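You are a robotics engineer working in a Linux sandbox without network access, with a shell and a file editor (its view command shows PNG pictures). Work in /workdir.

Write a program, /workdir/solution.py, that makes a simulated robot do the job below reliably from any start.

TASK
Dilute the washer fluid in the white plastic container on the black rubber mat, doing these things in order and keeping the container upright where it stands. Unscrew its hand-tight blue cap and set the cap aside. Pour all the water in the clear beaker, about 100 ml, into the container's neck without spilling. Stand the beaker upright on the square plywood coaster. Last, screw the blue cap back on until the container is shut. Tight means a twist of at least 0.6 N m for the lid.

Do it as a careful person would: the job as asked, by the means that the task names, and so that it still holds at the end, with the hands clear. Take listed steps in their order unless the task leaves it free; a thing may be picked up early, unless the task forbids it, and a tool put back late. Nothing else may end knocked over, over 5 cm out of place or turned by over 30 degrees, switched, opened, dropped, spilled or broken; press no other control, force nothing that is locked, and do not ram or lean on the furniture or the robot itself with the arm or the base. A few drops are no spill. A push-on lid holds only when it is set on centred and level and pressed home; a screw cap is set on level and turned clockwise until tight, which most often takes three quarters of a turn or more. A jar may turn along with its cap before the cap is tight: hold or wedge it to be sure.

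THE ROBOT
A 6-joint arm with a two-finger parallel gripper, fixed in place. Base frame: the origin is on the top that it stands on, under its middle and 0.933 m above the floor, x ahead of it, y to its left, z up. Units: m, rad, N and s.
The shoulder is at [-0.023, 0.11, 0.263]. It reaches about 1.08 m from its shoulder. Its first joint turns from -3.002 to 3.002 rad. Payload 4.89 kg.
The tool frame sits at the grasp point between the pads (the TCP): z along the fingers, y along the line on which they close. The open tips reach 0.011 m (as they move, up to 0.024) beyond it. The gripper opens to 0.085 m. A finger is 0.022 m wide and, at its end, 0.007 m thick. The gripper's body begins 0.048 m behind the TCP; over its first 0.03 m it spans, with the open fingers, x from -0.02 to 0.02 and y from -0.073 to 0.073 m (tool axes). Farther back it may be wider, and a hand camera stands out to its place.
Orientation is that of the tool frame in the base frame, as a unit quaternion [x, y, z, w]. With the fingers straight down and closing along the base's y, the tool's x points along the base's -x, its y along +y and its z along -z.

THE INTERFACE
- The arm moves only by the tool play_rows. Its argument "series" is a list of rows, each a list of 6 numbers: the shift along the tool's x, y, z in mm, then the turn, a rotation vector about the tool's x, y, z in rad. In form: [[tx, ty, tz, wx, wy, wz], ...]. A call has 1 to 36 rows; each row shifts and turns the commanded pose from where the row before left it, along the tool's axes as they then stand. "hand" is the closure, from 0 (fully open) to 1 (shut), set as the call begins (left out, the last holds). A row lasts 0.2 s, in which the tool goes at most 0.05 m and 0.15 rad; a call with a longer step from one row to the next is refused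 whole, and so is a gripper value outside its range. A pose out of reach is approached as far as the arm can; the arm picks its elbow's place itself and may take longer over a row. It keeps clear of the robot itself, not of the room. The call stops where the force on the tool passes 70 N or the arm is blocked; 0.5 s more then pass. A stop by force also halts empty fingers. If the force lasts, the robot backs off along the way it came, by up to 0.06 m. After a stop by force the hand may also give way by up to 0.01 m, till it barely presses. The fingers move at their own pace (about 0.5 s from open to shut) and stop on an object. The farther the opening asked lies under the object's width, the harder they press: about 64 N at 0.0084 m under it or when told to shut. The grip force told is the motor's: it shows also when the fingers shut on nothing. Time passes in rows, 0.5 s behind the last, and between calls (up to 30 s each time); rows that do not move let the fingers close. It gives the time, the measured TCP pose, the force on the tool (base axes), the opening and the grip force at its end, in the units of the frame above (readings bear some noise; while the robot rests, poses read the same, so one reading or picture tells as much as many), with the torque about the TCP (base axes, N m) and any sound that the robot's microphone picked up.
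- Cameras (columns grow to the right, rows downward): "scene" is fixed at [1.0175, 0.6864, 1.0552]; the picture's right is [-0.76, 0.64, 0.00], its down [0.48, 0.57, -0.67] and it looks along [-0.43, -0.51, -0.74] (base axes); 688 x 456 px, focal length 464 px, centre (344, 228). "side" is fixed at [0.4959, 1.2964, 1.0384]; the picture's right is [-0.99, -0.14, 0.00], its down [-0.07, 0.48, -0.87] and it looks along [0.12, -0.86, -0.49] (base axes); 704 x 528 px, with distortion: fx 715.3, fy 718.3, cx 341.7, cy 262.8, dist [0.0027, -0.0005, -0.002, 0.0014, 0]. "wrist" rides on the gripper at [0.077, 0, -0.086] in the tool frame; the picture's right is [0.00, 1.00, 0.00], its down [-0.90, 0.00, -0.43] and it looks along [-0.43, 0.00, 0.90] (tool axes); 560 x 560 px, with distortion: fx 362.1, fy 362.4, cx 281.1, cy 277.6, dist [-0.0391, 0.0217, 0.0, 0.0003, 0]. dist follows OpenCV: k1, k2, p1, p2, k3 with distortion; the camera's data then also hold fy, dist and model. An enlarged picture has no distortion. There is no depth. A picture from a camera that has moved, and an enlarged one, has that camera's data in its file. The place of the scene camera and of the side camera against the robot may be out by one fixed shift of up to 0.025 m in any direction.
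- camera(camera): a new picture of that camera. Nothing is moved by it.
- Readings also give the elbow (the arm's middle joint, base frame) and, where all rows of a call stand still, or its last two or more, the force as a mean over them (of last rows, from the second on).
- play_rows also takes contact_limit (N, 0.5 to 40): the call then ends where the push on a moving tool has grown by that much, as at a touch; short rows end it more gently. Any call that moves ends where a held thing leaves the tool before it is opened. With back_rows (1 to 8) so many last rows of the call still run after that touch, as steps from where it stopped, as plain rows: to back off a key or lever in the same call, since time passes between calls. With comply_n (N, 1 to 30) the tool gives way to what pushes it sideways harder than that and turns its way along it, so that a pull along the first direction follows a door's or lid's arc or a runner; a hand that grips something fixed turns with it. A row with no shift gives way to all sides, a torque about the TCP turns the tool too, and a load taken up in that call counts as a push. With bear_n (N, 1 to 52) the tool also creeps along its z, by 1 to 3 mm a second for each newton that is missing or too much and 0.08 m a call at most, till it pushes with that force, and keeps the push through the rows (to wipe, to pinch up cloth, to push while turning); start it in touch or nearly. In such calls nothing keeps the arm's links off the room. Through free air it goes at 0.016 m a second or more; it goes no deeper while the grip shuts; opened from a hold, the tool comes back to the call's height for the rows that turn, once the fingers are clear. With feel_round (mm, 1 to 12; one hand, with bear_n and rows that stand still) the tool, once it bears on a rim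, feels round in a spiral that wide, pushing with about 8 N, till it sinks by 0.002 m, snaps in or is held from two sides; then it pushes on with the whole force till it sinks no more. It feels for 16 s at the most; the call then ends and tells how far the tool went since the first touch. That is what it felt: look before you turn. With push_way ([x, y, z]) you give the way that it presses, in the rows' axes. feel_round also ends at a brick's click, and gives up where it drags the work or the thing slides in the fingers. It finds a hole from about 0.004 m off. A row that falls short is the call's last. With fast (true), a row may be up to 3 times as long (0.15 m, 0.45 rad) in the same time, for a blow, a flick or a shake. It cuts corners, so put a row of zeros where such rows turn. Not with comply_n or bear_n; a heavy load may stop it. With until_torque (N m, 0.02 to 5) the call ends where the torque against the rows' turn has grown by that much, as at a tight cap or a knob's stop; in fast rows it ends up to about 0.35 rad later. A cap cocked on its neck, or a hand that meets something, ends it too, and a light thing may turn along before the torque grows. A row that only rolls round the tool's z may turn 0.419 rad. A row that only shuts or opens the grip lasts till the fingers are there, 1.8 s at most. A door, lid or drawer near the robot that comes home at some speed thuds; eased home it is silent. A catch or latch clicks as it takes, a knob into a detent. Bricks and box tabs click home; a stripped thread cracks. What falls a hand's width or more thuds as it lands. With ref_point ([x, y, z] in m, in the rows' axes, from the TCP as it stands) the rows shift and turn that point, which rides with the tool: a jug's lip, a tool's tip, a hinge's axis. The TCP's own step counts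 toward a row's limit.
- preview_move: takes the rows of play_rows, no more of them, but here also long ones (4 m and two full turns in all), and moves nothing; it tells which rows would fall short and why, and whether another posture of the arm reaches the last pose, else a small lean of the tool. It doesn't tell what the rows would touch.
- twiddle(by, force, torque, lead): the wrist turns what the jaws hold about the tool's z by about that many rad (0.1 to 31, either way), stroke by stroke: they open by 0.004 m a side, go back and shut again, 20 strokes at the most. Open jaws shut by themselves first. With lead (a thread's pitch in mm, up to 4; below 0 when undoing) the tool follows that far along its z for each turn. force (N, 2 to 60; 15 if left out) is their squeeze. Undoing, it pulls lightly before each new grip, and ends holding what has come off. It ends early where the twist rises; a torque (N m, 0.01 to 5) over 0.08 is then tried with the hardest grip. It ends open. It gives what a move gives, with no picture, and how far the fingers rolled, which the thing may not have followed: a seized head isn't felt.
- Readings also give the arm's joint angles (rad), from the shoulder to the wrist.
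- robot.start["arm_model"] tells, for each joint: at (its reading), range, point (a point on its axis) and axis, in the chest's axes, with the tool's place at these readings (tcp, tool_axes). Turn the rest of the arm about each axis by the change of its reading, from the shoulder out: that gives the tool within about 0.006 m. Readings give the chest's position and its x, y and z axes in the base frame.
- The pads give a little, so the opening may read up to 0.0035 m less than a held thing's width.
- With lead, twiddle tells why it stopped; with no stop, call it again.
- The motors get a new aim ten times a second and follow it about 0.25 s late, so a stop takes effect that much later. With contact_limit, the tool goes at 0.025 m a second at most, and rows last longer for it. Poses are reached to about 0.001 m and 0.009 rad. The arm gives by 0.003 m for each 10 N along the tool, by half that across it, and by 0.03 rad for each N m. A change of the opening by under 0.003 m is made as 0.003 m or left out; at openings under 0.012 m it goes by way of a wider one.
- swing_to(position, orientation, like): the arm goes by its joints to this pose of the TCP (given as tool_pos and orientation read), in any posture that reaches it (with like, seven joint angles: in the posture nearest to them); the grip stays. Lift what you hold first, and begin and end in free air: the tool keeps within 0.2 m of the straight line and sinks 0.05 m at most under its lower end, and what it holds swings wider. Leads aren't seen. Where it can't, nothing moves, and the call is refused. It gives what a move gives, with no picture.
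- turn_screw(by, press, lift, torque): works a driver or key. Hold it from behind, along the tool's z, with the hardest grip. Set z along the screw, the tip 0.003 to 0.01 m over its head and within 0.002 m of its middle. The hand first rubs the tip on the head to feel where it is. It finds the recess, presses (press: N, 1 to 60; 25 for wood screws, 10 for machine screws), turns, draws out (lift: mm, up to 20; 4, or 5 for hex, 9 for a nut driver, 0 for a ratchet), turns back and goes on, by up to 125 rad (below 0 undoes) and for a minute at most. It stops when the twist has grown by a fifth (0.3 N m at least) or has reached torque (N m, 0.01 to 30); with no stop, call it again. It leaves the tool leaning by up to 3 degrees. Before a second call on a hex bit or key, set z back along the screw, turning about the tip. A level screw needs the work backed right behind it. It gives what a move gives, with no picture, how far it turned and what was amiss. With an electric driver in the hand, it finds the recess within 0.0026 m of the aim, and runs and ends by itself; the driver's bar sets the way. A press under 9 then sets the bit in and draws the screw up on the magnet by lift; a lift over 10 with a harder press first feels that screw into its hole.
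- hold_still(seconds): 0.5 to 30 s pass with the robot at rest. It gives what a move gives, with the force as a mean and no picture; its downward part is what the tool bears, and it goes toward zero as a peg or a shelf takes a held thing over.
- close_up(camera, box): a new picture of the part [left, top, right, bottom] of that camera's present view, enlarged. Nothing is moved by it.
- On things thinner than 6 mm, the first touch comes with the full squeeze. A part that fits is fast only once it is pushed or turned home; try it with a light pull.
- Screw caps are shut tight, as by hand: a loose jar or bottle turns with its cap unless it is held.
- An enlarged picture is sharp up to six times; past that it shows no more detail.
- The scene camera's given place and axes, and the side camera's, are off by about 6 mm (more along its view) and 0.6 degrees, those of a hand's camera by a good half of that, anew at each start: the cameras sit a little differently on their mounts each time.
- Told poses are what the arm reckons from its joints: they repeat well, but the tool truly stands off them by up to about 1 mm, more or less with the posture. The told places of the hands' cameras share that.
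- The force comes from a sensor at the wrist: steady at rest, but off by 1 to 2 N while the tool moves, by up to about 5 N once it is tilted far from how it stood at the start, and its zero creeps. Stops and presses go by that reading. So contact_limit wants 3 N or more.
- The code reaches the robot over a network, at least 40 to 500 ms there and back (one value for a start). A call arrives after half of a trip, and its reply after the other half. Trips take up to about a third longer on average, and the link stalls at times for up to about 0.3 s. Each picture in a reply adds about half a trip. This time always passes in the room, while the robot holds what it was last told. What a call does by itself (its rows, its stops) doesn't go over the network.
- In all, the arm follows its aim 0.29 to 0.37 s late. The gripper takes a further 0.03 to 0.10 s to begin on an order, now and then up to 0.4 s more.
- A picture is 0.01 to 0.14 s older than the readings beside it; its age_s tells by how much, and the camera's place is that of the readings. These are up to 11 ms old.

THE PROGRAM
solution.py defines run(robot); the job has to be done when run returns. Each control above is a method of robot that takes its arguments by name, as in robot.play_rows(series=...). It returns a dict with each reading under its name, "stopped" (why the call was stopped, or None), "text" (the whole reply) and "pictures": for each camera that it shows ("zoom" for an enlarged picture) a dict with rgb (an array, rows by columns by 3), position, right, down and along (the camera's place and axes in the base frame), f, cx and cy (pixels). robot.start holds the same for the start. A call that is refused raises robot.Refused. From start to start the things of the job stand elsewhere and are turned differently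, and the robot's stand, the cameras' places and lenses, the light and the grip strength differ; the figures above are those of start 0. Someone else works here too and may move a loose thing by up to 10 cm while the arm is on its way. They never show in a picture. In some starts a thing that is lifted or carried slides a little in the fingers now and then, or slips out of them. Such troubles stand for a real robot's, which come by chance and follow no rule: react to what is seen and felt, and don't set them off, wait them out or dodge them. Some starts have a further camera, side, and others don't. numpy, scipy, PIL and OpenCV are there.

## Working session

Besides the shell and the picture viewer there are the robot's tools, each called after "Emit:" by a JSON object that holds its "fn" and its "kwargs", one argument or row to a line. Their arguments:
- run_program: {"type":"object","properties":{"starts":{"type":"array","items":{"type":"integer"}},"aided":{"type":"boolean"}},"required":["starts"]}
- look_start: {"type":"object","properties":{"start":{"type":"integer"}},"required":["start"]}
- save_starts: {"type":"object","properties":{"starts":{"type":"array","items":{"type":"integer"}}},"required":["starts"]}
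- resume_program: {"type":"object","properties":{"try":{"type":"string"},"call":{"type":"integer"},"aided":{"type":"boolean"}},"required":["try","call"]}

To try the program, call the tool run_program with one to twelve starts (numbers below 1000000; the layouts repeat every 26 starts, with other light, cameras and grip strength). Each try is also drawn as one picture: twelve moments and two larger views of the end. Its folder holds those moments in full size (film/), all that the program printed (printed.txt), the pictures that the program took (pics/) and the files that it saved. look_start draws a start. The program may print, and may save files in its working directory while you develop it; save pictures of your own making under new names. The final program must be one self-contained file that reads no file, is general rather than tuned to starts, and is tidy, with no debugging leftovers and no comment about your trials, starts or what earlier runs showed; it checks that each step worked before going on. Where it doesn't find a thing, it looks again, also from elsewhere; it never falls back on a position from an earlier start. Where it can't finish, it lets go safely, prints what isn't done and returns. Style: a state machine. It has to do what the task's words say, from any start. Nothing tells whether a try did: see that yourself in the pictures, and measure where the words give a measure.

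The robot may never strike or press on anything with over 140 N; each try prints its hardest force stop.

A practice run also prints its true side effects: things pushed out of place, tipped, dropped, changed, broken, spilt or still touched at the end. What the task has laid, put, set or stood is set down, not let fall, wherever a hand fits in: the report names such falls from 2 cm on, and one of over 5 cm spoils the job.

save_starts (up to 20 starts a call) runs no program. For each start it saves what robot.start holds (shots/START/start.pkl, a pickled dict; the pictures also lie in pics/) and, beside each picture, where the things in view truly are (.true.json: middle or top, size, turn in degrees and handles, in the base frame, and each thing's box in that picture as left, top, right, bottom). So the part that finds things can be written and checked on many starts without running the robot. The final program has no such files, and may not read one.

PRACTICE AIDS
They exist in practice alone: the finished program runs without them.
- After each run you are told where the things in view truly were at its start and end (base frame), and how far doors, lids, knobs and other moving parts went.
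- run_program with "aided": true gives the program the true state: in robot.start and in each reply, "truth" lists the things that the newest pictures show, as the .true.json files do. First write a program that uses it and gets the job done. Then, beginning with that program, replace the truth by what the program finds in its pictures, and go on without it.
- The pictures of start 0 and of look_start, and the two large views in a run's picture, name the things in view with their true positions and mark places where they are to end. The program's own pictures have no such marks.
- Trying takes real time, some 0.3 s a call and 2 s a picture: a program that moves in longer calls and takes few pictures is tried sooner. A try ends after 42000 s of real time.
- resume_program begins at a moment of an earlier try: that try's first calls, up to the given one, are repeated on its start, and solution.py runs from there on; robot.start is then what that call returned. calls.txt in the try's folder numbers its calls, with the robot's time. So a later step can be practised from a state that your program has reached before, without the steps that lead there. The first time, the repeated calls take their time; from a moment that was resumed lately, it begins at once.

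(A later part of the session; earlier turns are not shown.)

```bash
cd /workdir/dev && cat p2_plan.py p3_view.py
```

```text
# ------------------------------------------------------------------------------------ planning

TRAVEL_GAP = 0.022                          # kept from everything on free ways
WORK_GAP = 0.012                            # kept while reaching for or setting down a thing
POUR_GAP = 0.007                            # kept between the container and the beaker or hand
BACK_OFF = 0.075                            # length of the straight way in to the beaker and out again
LIFT = 0.05
LIP_SHORT = 0.01                            # the lip stays this far short of the neck's middle
TILTS = np.radians(np.arange(0, 106, 3))
FLOWING = TILTS > np.radians(56)
STROKE_STEP = 0.1
JOINT_WEIGHTS = np.array([1.0, 1.0, 0.7, 0.4, 0.4, 0.15])


def roadmap(start, goal, between, samples, distance):
    """Joint path from start to goal by way of the samples; between(a, b) is None where blocked."""
    direct = between(start, goal)
    if direct is not None:
        return direct
    nodes = np.vstack([start, goal, samples()])
    cost = distance(nodes[:, None], nodes[None]) + 0.15
    cost[0, 1] = 0.0
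    known = {}
    for _ in range(400):
        before = dijkstra(cost, indices=0, return_predecessors=True)[1]
        if before[1] < 0:
            break
        order = [1]
        while order[0] != 0:
            order.insert(0, before[order[0]])
        for edge in zip(order, order[1:]):
            if edge not in known:
                known[edge] = between(nodes[edge[0]], nodes[edge[1]])
            if known[edge] is None:
                cost[edge] = 0.0
                break
        else:
            return np.vstack([known[edge] for edge in zip(order, order[1:])])
    return None


def joint_distance(a, b):
    return np.linalg.norm((a - b) * JOINT_WEIGHTS, axis=-1)


def free_route(arm, room, balls, start, goal):
    """Joint path between two tool poses, or None."""
    def between(a, b):
        path = np.linspace(a, b, int(joint_distance(a, b) / 0.012) + 2)
        return path if arm.gap(path, room, balls).min() >= need else None

    def samples():
        rng = np.random.default_rng(0)
        q = ends[0] + rng.random((1500, 1)) * (ends[1] - ends[0])
        q += rng.normal(size=q.shape) * [0.45, 0.5, 0.5, 0.75, 0.6, 0.6] * rng.random((1500, 1))
        return q[arm.gap(q, room, balls) > TRAVEL_GAP + 0.01][:120]

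    ends = arm.joints(np.array([start, goal]))
    need = min(TRAVEL_GAP, arm.gap(ends, room, balls).min() - 0.002)
    return roadmap(ends[0], ends[1], between, samples, joint_distance) if need > -0.02 else None


@dataclass(frozen=True)
class Hold:
    """How the beaker sits in the hand, which takes it from the side with the camera underneath.

    `beaker` is the pose of its foot in the tool frame, x pointing away from the wrist, and
    `spout` is the bearing of the spout on it.
    """
    beaker: np.ndarray
    spout: float = 0.0

    @classmethod
    def pitched(cls, pitch):
        depth = min(0.045, (0.045 - BEAKER_RADIUS * np.cos(pitch)) / np.sin(pitch))
        tool = tool_pose((BEAKER_HEIGHT - depth) * UP, 0.0, pitch, np.pi) @ frame([0, 0, -0.003])
        return cls(np.linalg.inv(tool))

    @property
    def balls(self):
        return np.vstack([hand_balls(2 * BEAKER_RADIUS), beaker_balls(self.beaker)])

    def upright(self, foot, yaw):
        """Tool pose(s) that put the beaker upright on this spot."""
        return frame(foot, about(2, yaw)) @ np.linalg.inv(self.beaker)


def carry_route(arm, room, hold, start, goal):
    """Joint path between two tool poses on which the beaker stays upright, or None."""
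    balls = hold.balls

    def node(pose):
        foot = pose @ hold.beaker
        place, bearing = foot[:3, 3], arm.bearing(foot[:3, 3])
        return np.array([bearing, np.linalg.norm((place - arm.shoulder)[:2]), place[2],
                         np.arctan2(foot[1, 0], foot[0, 0]) - bearing])

    def joints(nodes):
        feet = at_height(arm.shoulder, 0.0) + nodes[:, 1:2] * heading(nodes[:, 0]) + nodes[:, 2:3] * UP
        return arm.joints(hold.upright(feet, nodes[:, 0] + nodes[:, 3]))

    def span(a, b):
        return np.concatenate([(b - a)[..., :3], wrap(b - a)[..., 3:]], axis=-1)

    def distance(a, b):
        return np.linalg.norm(span(a, b) * [0.8, 1.0, 1.0, 0.25], axis=-1)

    def between(a, b):
        path = joints(np.linspace(a, a + span(a, b), int(distance(a, b) / 0.01) + 2))
        smooth = np.abs(np.diff(path, axis=0)).max() < 0.3
        return path if smooth and arm.gap(path, room, balls).min() >= need else None

    def samples():
        rng = np.random.default_rng(0)
        low, high = np.minimum(*ends) - [0.4, 0.2, 0, 0], np.maximum(*ends) + [0.4, 0.1, 0.15, 0]
        nodes = rng.uniform([*low[:3], -np.pi], [*high[:3], np.pi], (1500, 4))
        return nodes[arm.gap(joints(nodes), room, balls) > TRAVEL_GAP + 0.01][:120]

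    ends = np.array([node(start), node(goal)])
    need = min(TRAVEL_GAP, arm.gap(joints(ends), room, balls).min() - 0.002)
    return roadmap(ends[0], ends[1], between, samples, distance) if need > 0 else None


def path_gap(arm, room, balls, poses):
    """Least gap along each of the paths (last axis of the poses); -1 for one the arm can't follow."""
    q = arm.joints(poses)
    smooth = np.abs(np.diff(q, axis=-2)).max(axis=(-1, -2)) < 0.5
    gaps = np.full(smooth.shape, -1.0)
    gaps[smooth] = arm.gap(q[smooth], room, balls).min(axis=-1)
    return gaps


def standing_yaws(arm, room, hold, foot):
    """(gap, yaw) of the ways to take or leave the beaker on this spot, the roomiest first."""
    yaws = arm.bearing(foot) + np.radians(np.arange(-180, 180, 7.5))
    there = hold.upright(foot, yaws)[:, None]
    way_in = there @ frame(about(2, np.linspace(-BACK_OFF, 0.0, 3)))
    way_up = frame(about(2, np.linspace(0.0, LIFT, 2))) @ there
    gaps = path_gap(arm, room, hand_balls(FULL_OPENING), np.concatenate([way_in, way_up], axis=1))
    return sorted(((gap, yaw) for gap, yaw in zip(gaps, yaws) if gap >= WORK_GAP), reverse=True)


class Pour:
    """Tilting the held beaker about one point of its rim, `side` being that point's bearing on it."""

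    def __init__(self, room, hold, side):
        lip = (SPOUT_RADIUS if side == hold.spout else BEAKER_RADIUS) * heading(side) + BEAKER_HEIGHT * UP
        self.from_lip = np.linalg.inv(hold.beaker @ frame(lip, about(2, side)))
        self.neck = at_height(room.jug, NECK_TOP)
        # At each tilt the lip comes as low as the container's shoulder and neck allow.
        balls, rises = hold.balls, np.arange(0.01, 0.13, 0.002)
        points = carry_points(self.poses(0.0, TILTS, 0.0), balls[:, :3])
        gaps = (room.jug_distance(points + rises[:, None, None, None] * UP) - balls[:, 3]).min(axis=-1)
        needed = POUR_GAP + np.where(FLOWING, 0.0, 0.015 * (1 - TILTS / TILTS[FLOWING][0]))
        lowest = np.where(gaps < needed, rises[:, None] + 0.002, rises[0]).max(axis=0)
        self.rises = np.maximum.accumulate(lowest[::-1])[::-1]
        self.fall = self.rises[FLOWING].mean()

    def poses(self, azimuth, tilts, rises=None):
        rises = np.interp(tilts, TILTS, self.rises) if rises is None else rises
        lips = np.asarray(rises)[..., None] * UP - [LIP_SHORT, 0.0, 0.0]
        return frame(self.neck, about(2, azimuth)) @ frame(lips, about(1, tilts)) @ self.from_lip


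def pouring_sides(spout):
    """(cost, side): the water leaves by the spout, or else by plain rim well away from it."""
    sides = [(abs(spout) / 2, spout)] if abs(spout) < np.radians(70) else []
    return sorted(sides + [(1.0 + abs(side) / 2, side) for side in np.radians(np.arange(-75, 76, 15))
                           if abs(wrap(side - spout)) > np.radians(55)])


def plan_pour(arm, room, hold, side, start):
    """(pour, azimuth, route to its first pose) for pouring over this side, or None."""
    pour, azimuths = Pour(room, hold, side), np.radians(np.arange(0, 360, 10))
    poses = pour.poses(azimuths[:, None], TILTS[::-1][::3])
    # The hand's gap from the container is the pour's own affair; here only the arm's counts.
    gaps = np.minimum(path_gap(arm, room, np.array([[0.0, 0.0, -0.12, 0.04]]), poses),
                      path_gap(arm, room.without_jug, hold.balls, poses))
    merit = np.minimum(gaps, 0.04) - 0.01 * joint_distance(arm.joints(poses[:, -1]), arm.joints(start))
    for index in sorted(np.flatnonzero(gaps >= WORK_GAP), key=lambda k: -merit[k])[:4] if pour.fall < 0.03 else ():
        route = carry_route(arm, room, hold, start, pour.poses(azimuths[index], 0.0))
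        if route is not None:
            return pour, azimuths[index], route
    return None


def beaker_grasps(arm, room, foot, spout, coaster, pouring):
    """Yield (hold, yaw) for taking the beaker so that the rest of its way is open, the best first."""
    options = []
    for pitch in np.radians([30, 40, 50, 60, 70, 80]):
        hold = Hold.pitched(pitch)
        on_coaster = standing_yaws(arm, room, hold, coaster)
        for gap, yaw in standing_yaws(arm, room, hold, foot):
            side_of_spout = wrap(spout - yaw)
            cost = (abs(pitch - np.radians(45)) + 60 * max(0.035 - gap, 0.0)
                    + (40 * max(0.03 - on_coaster[0][0], 0.0) if on_coaster else 5.0)
                    + 2.0 * (np.radians(70) < abs(side_of_spout) < np.radians(125)))
            options += [(cost + extra, replace(hold, spout=side_of_spout), yaw, side)
                        for extra, side in (pouring_sides(side_of_spout) if pouring else [(0.0, None)])]
    hopeless = []
    for _, hold, yaw, side in sorted(options, key=lambda option: option[0]):
        if pouring:
            kind = (round(hold.beaker[0, 0], 2), round(side / np.radians(15)), side == hold.spout)
            if kind in hopeless or not plan_pour(arm, room, hold, side, hold.upright(foot + LIFT * UP, yaw)):
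                hopeless.append(kind)
                continue
        yield hold, yaw


def turning_range(arm, room, top):
    """Tool poses, straight down and in clockwise order, for the longest free stroke on the cap."""
    poses = tool_pose(top, arm.bearing(top), np.pi / 2, np.arange(-31, 63) * STROKE_STEP)
    q = arm.joints(poses)
    gaps = arm.gap(q, room.without_jug, hand_balls(CAP_OPENING))
    gaps[1:][np.abs(np.diff(q[:, 5])) > 1.0] = -1.0
    for length in range(32, 9, -2):
        least = np.lib.stride_tricks.sliding_window_view(gaps, length).min(axis=1)
        if least.max() >= WORK_GAP + 0.005:
            return poses[least.argmax():least.argmax() + length]
    return None


def viewpoints(arm, room, balls, mount, poses, target, slope, now):
    """Of these tool poses, those with a free sight of the target, the best first.

    The best look down at about this slope, have room around them and lie near the pose `now`.
    """
    poses = poses.reshape(-1, 4, 4)
    lines, q = (poses @ mount)[:, :3, 3] - target, arm.joints(poses)
    cost = 4 * np.abs(np.arcsin(unit(lines)[:, 2]) - slope) + joint_distance(q, arm.joints(now))
    on_the_way = target + np.linspace(0.0, 1.0, 16)[:, None, None] * lines
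    hidden = (room.jug_distance(on_the_way).min(axis=0) < 0.04) & (target[2] < SHOULDER_APEX - 0.05)
    order = np.argsort(cost + 2 * hidden)[:min(600, np.isfinite(cost).sum())]
    gaps = arm.gap(q[order], room, balls)
    cost = (cost + 2 * hidden)[order] + 20 * np.maximum(0.05 - gaps, 0.0)
    return poses[order[[k for k in np.argsort(cost) if gaps[k] > TRAVEL_GAP]]]


# -------------------------------------------------------------------------------------- vision

def hand_hulls(opening):
    """Corners (tool frame) of convex pieces that cover what the wrist camera sees of the hand."""
    half = opening / 2
    tip = 0.011 + 0.26 * (FULL_OPENING - opening)

    def box(depth, ys, zs):
        return list(itertools.product((-depth, depth), ys, zs))

    hulls = [box(0.03, (-0.036, 0.036), (-0.07, -0.061))]
    for side in (1, -1):
        hulls.append(box(0.011, (side * half, side * (half + 0.008)), (tip - 0.038, tip)))
        hulls.append(box(0.018, (side * (half + 0.003), side * (half + 0.03)), (tip - 0.052, tip - 0.04))
                     + box(0.02, (side * 0.025, side * 0.075), (-0.064,)))
    return [np.array(hull) for hull in hulls]


class View:
    """One picture with its camera.

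    For the wrist camera, `tool` is the tool's pose and `hulls` are the convex pieces (corners in
    the tool frame) that hide the room: the hand and what it holds.
    """

    def __init__(self, picture, tool=None, hulls=()):
        self.rgb = np.ascontiguousarray(picture["rgb"][..., :3])
        self.told = np.eye(4)
        self.told[:3] = np.column_stack([picture[k] for k in ("right", "down", "along", "position")])
        self.told[:3, :3] = Rotation.from_matrix(self.told[:3, :3]).as_matrix()
        self.pose = self.told
        self.focal = np.array([picture["f"], picture.get("fy", picture["f"])])
        self.centre = np.array([picture["cx"], picture["cy"]]) - 0.5
        self.dist = np.array(picture.get("dist", np.zeros(5)), float)
        self.tool, self.hulls = tool, hulls
        self.cache = {}

    def correct(self, error):
        """Apply the error of the camera's mount: a shift and a turn in its own axes."""
        self.pose = self.told @ frame(error[:3], error[3:])
        self.cache.pop("usable", None)
        return self

    @property
    def position(self):
        return self.pose[:3, 3]

    def project(self, points):
        """Pixels of the points; far outside the picture for those behind or beside the camera."""
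        local = (points - self.position) @ self.pose[:3, :3]
        depth = np.maximum(local[..., 2], 1e-3)
        x, y = np.clip(local[..., 0] / depth, -3, 3), np.clip(local[..., 1] / depth, -3, 3)
        k1, k2, p1, p2, _ = self.dist
        r2 = np.minimum(x * x + y * y, 1.5)
        scale = 1 + r2 * (k1 + k2 * r2)
        bent = np.stack([x * scale + 2 * p1 * x * y + p2 * (r2 + 2 * x * x),
                         y * scale + p1 * (r2 + 2 * y * y) + 2 * p2 * x * y], axis=-1)
        return np.where(local[..., 2:] > 1e-3, bent * self.focal + self.centre, -1e4)

    def rays(self, pixels):
        """Unit vectors, in the camera's axes, along which these pixels look."""
        flat = ((np.asarray(pixels, float) - self.centre) / self.focal).reshape(-1, 1, 2)
        flat = cv2.undistortPoints(flat, np.eye(3), self.dist)[:, 0]
        return unit(np.column_stack([flat, np.ones(len(flat))]))

    def clear_rays(self):
        """Rays through the parts of the picture that lie farthest from the hand and the border."""
        space = cv2.distanceTransform(self.usable.astype(np.uint8), cv2.DIST_L2, 3)[::20, ::20]
        rows, columns = np.nonzero(space > 0.85 * space.max())
        return self.rays(20 * np.column_stack([columns, rows]))[::len(rows) // 8 + 1]

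    def on_plane(self, pixel, z):
        """The point at height z that this pixel shows, and whether it lies before the camera."""
        ray = self.pose[:3, :3] @ self.rays(pixel)[0]
        reach = (z - self.position[2]) / ray[2]
        return self.position + reach * ray, reach > 0

    def scale_at(self, point):
        """Pixels per metre at the point."""
        return self.focal[0] / max((point - self.position) @ self.pose[:3, 2], 0.02)

    def cached(self, key, make):
        if key not in self.cache:
            self.cache[key] = make()
        return self.cache[key]

    @property
    def usable(self):
        """1 where the picture shows the room, 0 on the hand and at the border."""
        def make():
            mask = np.zeros(self.rgb.shape[:2], np.uint8)
            mask[2:-2, 2:-2] = 1
            for hull in self.hulls:
                corners = self.project(carry_points(self.tool, hull)).astype(np.int32)
                cv2.fillConvexPoly(mask, cv2.convexHull(corners), 0)
            return cv2.erode(mask, np.ones((7, 7), np.uint8)).astype(np.float32)
        return self.cached("usable", make)

    @property
    def kinds(self):
        """Three layers that tell how much each pixel looks dark, wooden and pale."""
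        def make():
            smooth = cv2.GaussianBlur(self.rgb.astype(np.float32), (0, 0), 1.0)
            level = smooth.max(axis=2)
            warmth = (smooth[..., 0] - smooth[..., 2]) / (level + 10)
            wooden = np.clip((warmth - 0.2) / 0.1, 0, 1) * np.clip((level - 50) / 30, 0, 1)
            bright = np.clip((level - 85) / 30, 0, 1)
            return np.dstack([(1 - wooden) * (1 - bright), wooden, (1 - wooden) * bright])
        return self.cached("kinds", make) * self.usable[..., None]

    @property
    def blueness(self):
        """Above 0 where the picture is as blue as the cap."""
        def make():
            red, green, blue = np.moveaxis(cv2.GaussianBlur(self.rgb.astype(np.float32), (0, 0), 0.8), -1, 0)
            return np.minimum((blue - red) / (blue + 20) - 0.3, (blue - green) / (blue + 20) - 0.17)
        return self.cached("blueness", make)


def sample(image, pixels):
    """The image's values at the pixels, 0 outside it."""
    flat = pixels.reshape(-1, 2).astype(np.float32)
    padded = np.vstack([flat, np.zeros((-len(flat) % 1024, 2), np.float32)]).reshape(-1, 1024, 2)
    values = cv2.remap(image, padded, None, cv2.INTER_LINEAR)
    return values.reshape((-1,) + image.shape[2:])[:len(flat)].reshape(pixels.shape[:-1] + image.shape[2:])


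def floor_grid(xs, ys, z):
    x, y = np.meshgrid(xs, ys, indexing="ij")
    return np.stack([x, y, np.full_like(x, z)], axis=-1)


def mat_pattern(step):
    """Points round the mat's edge (x toward the wall) and their weights for dark, wooden, pale."""
    reach_x, reach_y = round((MAT_WIDTH / 2 + 0.08) / step), round((MAT_LENGTH / 2 + 0.08) / step)
    points = floor_grid(np.arange(-reach_x, reach_x + 1) * step, np.arange(-reach_y, reach_y + 1) * step, MAT_TOP)
    inset = Mat(np.zeros(3), 0.0).inset(points)
    weights = np.zeros(points.shape, np.float32)
    weights[inset > 0] = (0.2, -0.5, 0.0)
    weights[(inset > 0) & (inset < 0.08)] = (1.0, -1.0, -0.3)
    weights[inset < 0] = (-1.0, 1.0, -0.3)
    weights[points[..., 0] > MAT_WIDTH / 2] = (-0.5, 0.5, 0.0)
    weights[points[..., 0] > MAT_WIDTH / 2 + 0.025] = (-1.0, -1.0, 1.0)
    return points, weights


def find_mat(views, guess=None):
    """The dark rectangle with wood on three sides and the wall behind it, or None."""
    layers = [view.kinds for view in views]

    def seen(points):
        return sum(sample(layer, view.project(points)) for view, layer in zip(views, layers))

    if guess is None:
        step, best = 0.02, -np.inf
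        span = np.arange(-80, 81) * step
        plan, weights = seen(floor_grid(span, span, MAT_TOP)), mat_pattern(step)[1]
        for back in np.radians(np.arange(0, 360, 3)):
            grid = carry_points(frame(turn=about(2, back)), floor_grid(span, span, 0.0))
            turned = sample(plan, grid[..., 1::-1] / step + 80)
            score = sum(cv2.filter2D(turned[..., k], -1, weights[..., k]) for k in range(3))
            score[np.linalg.norm(grid, axis=-1) > 1.3] = -np.inf
            if score.max() > best:
                best, guess = score.max(), Mat(grid.reshape(-1, 3)[score.argmax()], back)

    points, weights = mat_pattern(0.008)

    def placed(x):
        return seen(carry_points(frame([x[0], x[1], 0.0], about(2, x[2])), points))

    start = np.array([guess.middle[0], guess.middle[1], guess.back])
    fit = optimize.minimize(lambda x: -np.sum(placed(x) * weights), start, method="Nelder-Mead", options={
        "initial_simplex": start + np.vstack([np.zeros(3), np.diag([0.02, 0.02, 0.04])]), "xatol": 5e-4, "fatol": 1})
    kinds = placed(fit.x)
    agreement = -fit.fun / max(np.sum(kinds.sum(axis=-1) * weights.max(axis=-1)), 1.0)
    front, back = (kinds[side * points[..., 0] > MAT_WIDTH / 2 + 0.025].sum() for side in (-1, 1))
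    if agreement < 0.5 or max(front, back) < 100:
        return None
    return Mat(at_height(fit.x, MAT_TOP), fit.x[2])


def blue_spots(view, z):
    """Places at height z of the blue patches that have about the size and shape of the cap."""
    count, _, stats, middles = cv2.connectedComponentsWithStats(
        ((view.blueness > 0) & (view.usable > 0)).astype(np.uint8))
    spots = []
    for (_, _, width, height, area), middle in zip(stats[1:count], middles[1:count]):
        place, ahead = view.on_plane(middle, z)
        size = area / (np.pi * (CAP_RADIUS * view.scale_at(place)) ** 2)
        if ahead and 0.45 < size < 2.0 and area > 0.55 * width * height and max(width, height) < 2.2 * min(width, height):
            spots.append(place)
    return spots
```

```bash
cd /workdir/dev && cat p4_find.py p4_glass.py
```

```text
def climb(score, starts, steps):
    """The best parameters near any of the starts, by a pattern search, and their score."""
    moves = np.array(list(itertools.product(*[(0, -step, step) if step else (0,) for step in steps])))
    for scale in (1, 1, 1, 0.5, 0.5, 0.25, 0.25):
        tries = starts[:, None] + scale * moves
        scores = score(tries.reshape(-1, len(steps))).reshape(len(starts), -1)
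        starts = tries[np.arange(len(starts)), scores.argmax(axis=1)]
    return starts[scores.max(axis=1).argmax()], scores.max()


def leaders(score, grid, count):
    return grid[np.argsort(-score(grid))[:count]]


def standing(x, z):
    """Upright poses at height z from rows of (x, y, yaw)."""
    return frame(np.column_stack([x[:, :2], np.full(len(x), z)]), about(2, x[:, 2]))


def eyes(view, poses):
    """The camera's place in the frame of each pose."""
    return np.einsum("nij,ni->nj", poses[:, :3, :3], view.position - poses[:, :3, 3])[:, None]


def evidence(views, room, poses, middle, match, chance):
    """For each pose, how far the views that show it match it better than by chance, summed."""
    total, middles = np.zeros(len(poses)), poses[:, :3, 3] + middle * UP
    for view in views:
        shown = np.flatnonzero(np.all(np.abs(view.project(middles) - view.centre) < 1.1 * view.centre, axis=1))
        shown = shown[~room.hides(middles[shown], view.position)]
        if len(shown):
            total[shown] += np.maximum(match(view, poses[shown]) - chance, 0.0)
    return total


@dataclass(frozen=True)
class Solid:
    """A flat-topped thing that is known by its outline; its frame sits in the middle of its top.

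    `shade` makes the layer, from red, green and blue, in which it is brighter than its ground.
    """
    edge: np.ndarray
    normals: np.ndarray
    height: float
    shade: Callable
    yaws: tuple = (0.0,)
    far_weight: float = 1.0

    def match(self, view, poses, blur):
        """How clearly the picture shows the outline at each pose, from 0 to 1; blur is in m."""
        scale = view.scale_at(np.median(poses[:, :3, 3], axis=0))
        pixels = max(round(2 * blur * scale) / 2, 1.0)
        layer = view.cached((self.shade, pixels), lambda: cv2.GaussianBlur(
            self.shade(*np.moveaxis(view.rgb.astype(np.float32), -1, 0)), (0, 0), 0.8 * pixels))
        near = dot(eyes(view, poses) - self.edge, self.normals) > 0
        edge = self.edge - self.height * near[..., None] * UP
        inside, outside = (view.project(carry_points(poses, edge + out * self.normals * pixels / scale))
                           for out in (-1.3, 1.3))
        weights = np.where(near, 1.0, self.far_weight)
        shown = weights * sample(view.usable, inside) * sample(view.usable, outside)
        fall = np.tanh(sample(layer, inside) - sample(layer, outside))
        return dot(shown, fall) / np.maximum(shown.sum(axis=1), 0.7 * weights.sum(axis=1))

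    def find(self, views, room, z):
        """Pose of the top of the thing, which is at this height over the mat; or None."""
        def score(blur):
            return lambda x: evidence(views, room, standing(x, z), 0.0, partial(self.match, blur=blur), 0.2)

        grid = np.array([(x, y, yaw) for x, y, _ in room.mat.grid(0.007, 0.0) for yaw in self.yaws])
        turn = self.yaws[-1] / 10
        rough, _ = climb(score(0.002), leaders(score(0.004), grid, 20), [0.002, 0.002, turn])
        fine, best = climb(score(0.0006), rough[None], [0.0006, 0.0006, turn / 3])
        global DBG; DBG=best+0.2
        return standing(fine[None], z)[0] if best > 0.25 else None


def rounded_square(side, rounding):
    """Points on the edge of a square with rounded corners, and the normals there."""
    rays = circle(1.0, 0.0, 40)
    square = side / 2 * rays / np.abs(rays).max(axis=1, keepdims=True)
    core = np.clip(square, rounding - side / 2, side / 2 - rounding)
    return core + rounding * unit(square - core), unit(square - core)


ROUND = circle(1.0, 0.0, 32)
CAP = Solid((CAP_RADIUS - 0.0003) * ROUND - 0.001 * UP, ROUND, CAP_HEIGHT - 0.001,
            lambda red, green, blue: 5 * (blue - np.maximum(red, 0.8 * green)) / (blue + 50))
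NECK = Solid(0.0204 * ROUND - 0.0125 * UP, ROUND, 0.0,
             lambda red, green, blue: -3 * np.log(red + green + blue + 30), far_weight=0.3)
COASTER = Solid(*rounded_square(COASTER_SIDE, 0.012), 0.0,
                lambda red, green, blue: 3 * np.log(np.maximum(red - 0.8 * blue, 0) + 10), tuple(np.radians(np.arange(0, 90, 15))))


def cap_in_hand(view, held):
    """The pose of the held cap as the picture shows it, or None. It can slide along the pads."""
    def poses(x):
        return frame(x) @ held

    def score(blur):
        return lambda x: CAP.match(view, view.tool @ poses(x), blur) - 8 * np.linalg.norm(x, axis=1)

    grid = np.mgrid[-0.012:0.0121:0.002, 0:1, -0.014:0.0141:0.002].reshape(3, -1).T
    rough, _ = climb(score(0.001), leaders(score(0.002), grid, 5), [0.001, 0.0, 0.001])
    fine, best = climb(score(0.0004), rough[None], [0.0004, 0.0, 0.0004])
    global DBG; DBG=best
    return poses(fine) if best > 0.25 else None


def fit_mount(views, top):
    """The error of the wrist camera's mount and the place of the cap's top, from views of the cap.

    Gives None if too few of the views show the cap, or if they disagree.
    """
    sightings = []
    for view in views:
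        def score(blur):
            return lambda x: CAP.match(view, frame(x), blur)

        grid = top + np.mgrid[-0.024:0.0241:0.004, -0.024:0.0241:0.004, 0:1].reshape(3, -1).T
        along = view.pose[:3, :3]
        rough, _ = climb(score(0.0015), leaders(score(0.003), grid, 3), [0.002, 0.002, 0.003])
        shift, best = climb(lambda x: score(0.0005)(rough + x @ along.T), np.zeros((1, 3)), [0.0005, 0.0005, 0.002])
        place = rough + along @ shift - CAP_HEIGHT / 4 * UP
        if best > 0.5 and sample(view.usable, view.project(place + 1.2 * CAP_RADIUS * ROUND)).mean() > 0.8:
            sightings.append((view.told, (place - view.position) @ along))

    def misfits(x):
        rows = []
        for told, seen in sightings:
            camera = told @ frame(x[:3], x[3:6])
            expected = (np.array([x[6], x[7], CAP_TOP - CAP_HEIGHT / 4]) - camera[:3, 3]) @ camera[:3, :3]
            distance = np.linalg.norm(expected)
            rows += [*(unit(seen) * distance - expected) / (0.0004 + 0.001 * distance),
                     (np.linalg.norm(seen) - distance) / (0.06 * distance)]
        return np.array(rows)

    if len(sightings) < 4:
        return None
    fit = optimize.least_squares(lambda x: np.concatenate([misfits(x), x[:3] / 0.004, x[3:6] / 0.006]),
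                                 np.append(np.zeros(6), top[:2]), loss="soft_l1", x_scale=0.001)
    global DBG; DBG=len(sightings),np.abs(misfits(fit.x)).max(),np.abs(misfits(fit.x)).mean()
    return (fit.x[:6], at_height(fit.x[6:], CAP_TOP)) if np.abs(misfits(fit.x)).mean() < 1.5 else None


def line_layers(view, blur):
    """Layers that tell, by direction, how clearly an edge and a thin dark line run through each pixel."""
    def make():
        level = np.log(view.rgb.astype(np.float32) + 10)
        dy, dx = np.gradient(cv2.GaussianBlur(level, (0, 0), 0.9), axis=(0, 1))
        xx, xy, yy = (cv2.GaussianBlur(dot(a, b), (0, 0), 0.8) for a, b in ((dx, dx), (dx, dy), (dy, dy)))
        edge = np.dstack([xx - yy, 2 * xy]) / (xx + yy + 4 * np.percentile(xx + yy, 30) + 1e-6)[..., None]
        grey = cv2.GaussianBlur(level.mean(axis=2), (0, 0), 1.2)
        xx, xy, yy = (cv2.Sobel(grey, -1, 2 - k, k) for k in range(3))
        line = np.dstack([xx - yy, 2 * xy, xx + yy])
        size = np.linalg.norm(line, axis=2, keepdims=True)
        line /= size + 3 * np.percentile(size, 30) + 1e-6
        return np.dstack([edge, line[..., :2] * np.clip(2 * line[..., 2:], 0, 1)]) * view.usable[..., None]
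    return view.cached(("lines", blur), lambda: cv2.GaussianBlur(view.cached("lines", make), (0, 0), blur))


def along_curves(view, curves, blur):
    """For each piece of these polylines, how well an edge and a dark line of the picture follow it."""
    pixels = view.project(curves)
    x, y = np.moveaxis(unit(np.diff(pixels, axis=-2)), -1, 0)
    values = sample(line_layers(view, blur), (pixels[..., 1:, :] + pixels[..., :-1, :]) / 2)
    return values[..., ::2] * (y * y - x * x)[..., None] - values[..., 1::2] * (2 * x * y)[..., None]


def beaker_lines(view, poses, blur, spout=None, pieces=32):
    """How well the picture follows the foot, the sides and the rim of a beaker at each pose.

    The rim is given by quarters, the two near ones first, as an edge and as a dark line.
    """
    radius, rounding = BEAKER_RADIUS - 0.001, 0.0047
    eye = eyes(view, poses)
    facing = np.arctan2(eye[..., 1], eye[..., 0])
    half = np.arccos(radius / np.maximum(np.linalg.norm(eye[..., :2], axis=-1), radius))
    outward = heading(facing + half * np.linspace(-1, 1, 15))
    core = (radius - rounding) * outward + rounding * UP
    sight = eye - core
    foot = core + rounding * unit(np.abs(sight[..., 2:]) * outward
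                                  - np.maximum(dot(sight, outward) - rounding, 0)[..., None] * UP)
    left, right = (foot[:, [end]] + np.linspace(0.1, 1, 10)[:, None] * (0.085 * UP - 0.0013 * outward[:, [end]])
                   for end in (0, -1))
    body = along_curves(view, carry_points(poses, np.hstack([left[:, ::-1], foot, right])), blur)[..., 0]
    share = np.linspace(0, 2, pieces // 2 + 1)
    bearings = facing + np.hstack([half * (share - 1), half + (np.pi - half) * share[1:]])
    bulge = 0.0 if spout is None else 0.0038 * np.clip(1 - np.abs(wrap(bearings - spout))[..., None] / 0.53, 0, 1) ** 1.8
    rim = (radius + 0.0003 + bulge) * heading(bearings) + BEAKER_HEIGHT * UP
    quarters = along_curves(view, carry_points(poses, rim), blur).reshape(len(poses), 4, -1, 2).mean(axis=2)
    return body[:, 10:-10].mean(axis=1), (body[:, :10] + body[:, -10:]).mean(axis=1) / 2, quarters


def find_beaker(views, room, z=MAT_TOP):
    """Pose of the foot of the beaker that stands at this height, x toward the spout; or None."""
    def score(blur, **shape):
        def match(view, poses):
            foot, sides, rim = beaker_lines(view, poses, blur, **shape)
            weaker_half = np.sort(rim[..., 0], axis=1)[:, :2].mean(axis=1)
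            return 0.15 * foot + 0.15 * sides + 0.5 * rim[..., 1].mean(axis=1) + 0.2 * weaker_half
        return lambda x: evidence(views, room, standing(x, z), BEAKER_HEIGHT / 2, match, 0.2)

    place, best = climb(score(1.3), leaders(score(1.6), room.mat.grid(0.004, 0.06) * [1, 1, 0], 40), [0.0015, 0.0015, 0.0])
    turns = place + about(2, np.radians(np.arange(0, 360, 10)))
    fine, _ = climb(score(0.8, spout=0.0, pieces=96), turns, [0.0004, 0.0004, 0.05])
    global DBG; DBG=best+0.2
    return standing(fine[None], z)[0] if best > 0.13 else None


def beaker_in_hand(view, hold):
    """The hold as the picture shows it, or None. The beaker can slide along the pads and pivot on them."""
    def poses(x):
        """Rows of x: shift of the foot, and how far the rim is shifted ahead."""
        return hold.beaker @ frame(x[:, :3], about(1, (x[:, 3] - x[:, 0]) / BEAKER_HEIGHT))

    def score(blur):
        def match(x):
            beakers = view.tool @ poses(x)
            foot, sides, rim = beaker_lines(view, beakers, blur, hold.spout)
            near, far = rim.sum(axis=2).reshape(-1, 2, 2).mean(axis=2).T
            # The far half of the rim counts only as far as it stands apart from the near half.
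            opening = np.clip((eyes(view, beakers)[:, 0, 2] - BEAKER_HEIGHT) / 0.01, 0, 1)
            slide = np.sqrt(((x[:, 3] - x[:, 0]) / 0.02) ** 2 + (x[:, 3] / 0.015) ** 2 + (x[:, 2] / 0.04) ** 2 + 0.05)
            return (foot + 1.7 * sides + near + opening * far) / 4.7 - 0.15 * slide
        return match

    grid = np.mgrid[-0.03:0.0301:0.003, 0:1, -0.044:0.0081:0.0013, -0.016:0.0161:0.004].reshape(4, -1).T
    rough, _ = climb(score(2.0), leaders(score(2.5), grid, 30), [0.0015, 0.0, 0.0007, 0.002])
    fine, best = climb(score(1.4), rough[None], [0.001, 0.0005, 0.0005, 0.001])
    global DBG; DBG=best,fine
    return replace(hold, beaker=poses(fine[None])[0]) if best > 0.3 else None
```

```bash
cd /workdir/dev && cat p5_motion.py p6_job.py
```

```text
# -------------------------------------------------------------------------------------- motion

class Trouble(Exception):
    """A step did not work out."""


class NoWay(Trouble):
    """The arm can't get where it is wanted; nothing has moved."""


class Driver:
    """Moves the arm through poses, and keeps the latest readings."""
    MOST_ROWS = 36

    def __init__(self, robot):
        self.robot = robot
        self.arm = Arm(robot.start)
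        self.reading = robot.start
        self.aim = self.pose
        self.zero_force, self.zero_torque = np.zeros(3), np.zeros(3)

    @property
    def pose(self):
        return frame(self.reading["tool_pos"], Rotation.from_quat(self.reading["orientation"]).as_rotvec())

    @property
    def joints(self):
        return np.array(self.reading["joint angles"])[Arm.MOVING]

    @property
    def width(self):
        return self.reading["width"]

    @property
    def force(self):
        return np.array(self.reading.get("mean force", self.reading["ft_force"])) - self.zero_force

    @property
    def torque(self):
        return np.array(self.reading["wrist_torque"]) - self.zero_torque

    def tare(self):
        """Count the force and the torque from what they are now, at rest."""
        self.rest(0.5)
        self.zero_force, self.zero_torque = self.zero_force + self.force, self.zero_torque + self.torque

    def steps(self, rows, **options):
        """Play rows (m and rad) from wherever the tool is; later moves start from where they end."""
        series = np.array(rows, float) * [1000, 1000, 1000, 1, 1, 1]
        self.reading = self.robot.play_rows(series=series.tolist(), **options)
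        self.aim = self.pose

    def nudge(self, distance):
        """A small step along the fingers."""
        self.steps([[0, 0, distance, 0, 0, 0]] + [[0] * 6] * 3)

    def roll(self, angle):
        count = int(abs(angle) / 0.2) + 1
        self.steps([[0, 0, 0, 0, 0, angle / count]] * count)

    def twist(self, angle, pace, **options):
        """Turn what is gripped about the fingers' axis, first giving way to any push from the side.

        Gives the angle that the tool really turned.
        """
        before, count = self.pose, int(abs(angle) / pace) + 1
        give = np.clip(0.0002 * (self.force @ before[:3, :3])[:2], -0.0015, 0.0015)
        self.steps([[*give, 0, 0, 0, 0]] + [[0] * 6] * 3 + [[0, 0, 0, 0, 0, angle / count]] * count, **options)
        return difference(before, self.pose)[1][2]

    def play(self, poses, **options):
        """One call through these poses. False if it was stopped or fell short."""
        self.steps([np.concatenate(difference(a, b)) for a, b in zip([self.aim, *poses[:-1]], poses)], **options)
        shift, turn = difference(poses[-1], self.pose)
        arrived = not self.reading["stopped"] and np.linalg.norm(shift) < 0.008 and np.linalg.norm(turn) < 0.06
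        # Rows add to the commanded pose, which is not told: let its estimate follow the readings.
        if arrived:
            self.aim = poses[-1] @ frame(0.25 * shift, 0.25 * turn)
        return arrived

    def follow(self, poses, speed=0.035, turning=0.1, **options):
        """Go along closely spaced poses, easing in and out; the speeds are per row."""
        poses = np.concatenate([self.aim[None], poses])
        steps = [difference(a, b) for a, b in zip(poses, poses[1:])]
        effort = np.cumsum([0.0] + [max(np.linalg.norm(shift) / speed, np.linalg.norm(turn) / turning, 1e-6)
                                    for shift, turn in steps])
        calls = int(effort[-1] / (self.MOST_ROWS - 4)) + 1
        for part in range(calls):
            count = int(effort[-1] / calls) + 4
            pace = np.minimum(np.minimum(np.arange(count) + 1, count - np.arange(count)), 4)
            marks = np.interp((part + np.cumsum(pace) / pace.sum()) * effort[-1] / calls, effort, np.arange(len(poses)))
            rows = []
            for mark in marks:
                index = min(int(mark), len(steps) - 1)
                rows.append(poses[index] @ frame(*((mark - index) * np.array(steps[index]))))
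            if not self.play(rows, **options):
                return False
        return True

    def move(self, poses, **options):
        if not self.follow(poses, **options):
            raise Trouble(f"the arm did not arrive ({self.reading['stopped'] or 'it fell short'})")

    def line(self, pose, **options):
        self.move(straight(self.aim, pose), **options)

    def route(self, path, **options):
        self.move(self.arm.chain(path)[0], **options)

    def grip(self, opening):
        self.reading = self.robot.play_rows(series=[[0.0] * 6], hand=float(1 - opening / FULL_OPENING))

    def rest(self, seconds):
        self.reading = self.robot.hold_still(seconds=seconds)


# ------------------------------------------------------------------------------------- the job

GRIP_ABOVE_CAP = 0.003                      # the TCP stands this far over the top of a gripped cap
CAP_IN_HAND = frame([0, 0, GRIP_ABOVE_CAP], about(0, np.pi))
OVER_CAP = 0.05
HOLD_DOWN = 22
TIGHT_TORQUE = 0.95
FLOW_START, POUR_END = np.radians(56), TILTS[-1]


class Bench:
    """What is known of the things on the bench, and the looking and reaching that all steps use."""

    def __init__(self, robot):
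        self.robot = robot
        self.driver = Driver(robot)
        self.arm = self.driver.arm
        self.first_pose = self.driver.pose
        self.mount = np.linalg.inv(self.first_pose) @ View(robot.start["pictures"]["wrist"]).pose
        self.mount_error = np.zeros(6)
        self.mat, self.wall_doubt = None, 0.04
        self.jug = self.beaker = self.coaster = None    # where they stand, if known and not held
        self.spout = 0.0                                # bearing of the standing beaker's spout
        self.cap = None                                 # the top of the cap while it lies aside
        self.hold = None                                # the beaker in the hand
        self.held_cap = None                            # pose of the cap's top in the tool frame

    @property
    def room(self):
        stands = [(self.beaker, SPOUT_RADIUS, MAT_TOP + BEAKER_HEIGHT + 0.008),
                  (self.coaster, COASTER_SIDE / np.sqrt(2), COASTER_TOP),
                  (self.cap, CAP_RADIUS, MAT_TOP + CAP_HEIGHT)]
        return Room(self.mat, self.jug, tuple(s for s in stands if s[0] is not None), self.wall_doubt)

    @property
    def balls(self):
        if self.hold is not None:
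            return self.hold.balls
        hand = hand_balls(self.driver.width)
        return hand if self.held_cap is None else np.vstack([hand, cap_balls(self.held_cap)])

    @property
    def hulls(self):
        hulls = hand_hulls(self.driver.width)
        if self.hold is not None:
            hulls.append(beaker_balls(self.hold.beaker)[:, :3])
        if self.held_cap is not None:
            hulls.append(carry_points(self.held_cap, cap_rims(0.003)))
        return hulls

    def way_to(self, pose):
        if self.hold is not None:
            return carry_route(self.arm, self.room, self.hold, self.driver.aim, pose)
        return free_route(self.arm, self.room, self.balls, self.driver.aim, pose)

    def travel(self, route):
        self.driver.route(route, **({} if self.hold is None else {"speed": 0.025, "turning": 0.08}))

    def go_to_first(self, poses):
        """Go to the first of these poses to which a way is free, and return it."""
        for pose in poses[:8]:
            route = self.way_to(pose)
            if route is not None:
                self.travel(route)
                return pose
        raise NoWay("there is no free way for the arm")

    def picture(self):
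        self.driver.rest(0.5)
        picture = self.robot.camera(camera="wrist")["pictures"]["wrist"]
        return View(picture, self.driver.pose, self.hulls).correct(self.mount_error)

    def look(self, target, distance, slope, earlier=(), rays=None):
        """Picture of the target from about this far and this steeply, away from earlier views."""
        if rays is None:
            rays = View(self.robot.start["pictures"]["wrist"], self.first_pose, self.hulls).clear_rays()
        if self.hold is not None:
            turns = self.hold.upright(np.zeros(3), np.radians(np.arange(0, 360, 10)))
        else:
            azimuth, pitch, roll = np.radians(np.mgrid[0:360:30, 50:91:20, 0:360:30]).reshape(3, -1)
            turns, rays = tool_pose(np.zeros(3), azimuth, pitch, roll), rays[len(rays) // 2:][:1]
        turns[:, :3, 3] = target
        sights = carry_points(self.mount, np.vstack([rays * distance * scale for scale in (1.0, 1.2)]))
        poses = (turns[:, None] @ frame(-sights)).reshape(-1, 4, 4)
        for view in earlier:
            poses = poses[np.linalg.norm((poses @ self.mount)[:, :3, 3] - view.position, axis=-1) > 0.4 * distance]
        # An empty hand stays above the beaker's height, wherever the beaker may stand by now.
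        room = self.room if self.hold is not None else replace(self.room, floor=MAT_TOP + BEAKER_HEIGHT)
        self.go_to_first(viewpoints(self.arm, room, self.balls, self.mount, poses, target,
                                    np.radians(slope), self.driver.aim))
        return self.picture()

    def overview(self, earlier=()):
        """Pictures that cover the mat."""
        along = heading(self.mat.back + np.pi / 2)
        targets = [self.mat.middle + share * MAT_LENGTH * along for share in (-0.3, 0.0, 0.3)]
        if apart(targets[0], self.driver.aim[:3, 3]) > apart(targets[-1], self.driver.aim[:3, 3]):
            targets.reverse()
        views = []
        for target in targets:
            try:
                views.append(self.look(target, 0.48, 65, earlier))
            except NoWay:
                continue
        return views

    def locate(self, name, find, guess, distance, slope, aim_above=0.0):
        """Pose of a thing from a close look. Where it isn't at the guess, the mat is searched."""
        close, wide = [], []
        for _ in range(6):
            if guess is None:
                views = self.overview(wide)
                wide = views
                found = find(views, self.mat)
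            else:
                close.append(self.look(guess + aim_above * UP, distance, slope, close[-2:]))
                found = find(close[-1:], self.mat)
                if found is not None and apart(found[:3, 3], guess) < 0.04:
                    return found
                if found is None and len(close) == 1:
                    continue
            guess = None if found is None else found[:3, 3]
        raise Trouble(f"the {name} is not to be found")

    def locate_beaker(self):
        self.note_beaker(self.locate("beaker", find_beaker, self.beaker, 0.26, 60, BEAKER_HEIGHT / 2))

    def note_beaker(self, pose):
        self.beaker, self.spout = pose[:3, 3], np.arctan2(pose[1, 0], pose[0, 0])

    def locate_coaster(self):
        self.coaster = self.locate("coaster", find_coaster, self.coaster, 0.3, 60)[:3, 3]

    def locate_neck(self):
        self.jug = self.locate("container's neck", find_neck, at_height(self.jug, NECK_TOP), 0.2, 60)[:3, 3]

    def free_spots(self, clearance):
        """Places on the mat at least this far from every thing, the most open first."""
        grid = floor_grid(np.linspace(-0.18, 0.14, 9), np.linspace(-0.4, 0.4, 21), 0.0).reshape(-1, 3)
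        spots = carry_points(frame(self.mat.middle, about(2, self.mat.back)), grid)
        space = np.min([apart(spots, self.jug) - JUG_RADIUS]
                       + [apart(spots, place) - radius for place, radius, _ in self.room.stands], axis=0)
        merit = np.minimum(space, 0.22) - 0.2 * np.abs(apart(spots, self.arm.shoulder) - 0.6)
        return spots[[k for k in np.argsort(-merit) if space[k] > clearance]]

    def touch_down(self, pose):
        """Lower what is held till it is borne. Gives how far above this pose that was."""
        driver = self.driver
        driver.tare()
        for _ in range(4):
            if driver.follow(straight(driver.aim, shifted(pose, -0.014 * UP)), speed=0.003, contact_limit=4):
                break
            height = driver.pose[2, 3] - pose[2, 3]
            driver.line(shifted(driver.aim, -0.001 * UP))
            driver.rest(0.5)
            if driver.force[2] > 2.0 or np.linalg.norm(driver.force) > 6.0:
                return height
        raise Trouble("nothing bears what was to be set down")
```

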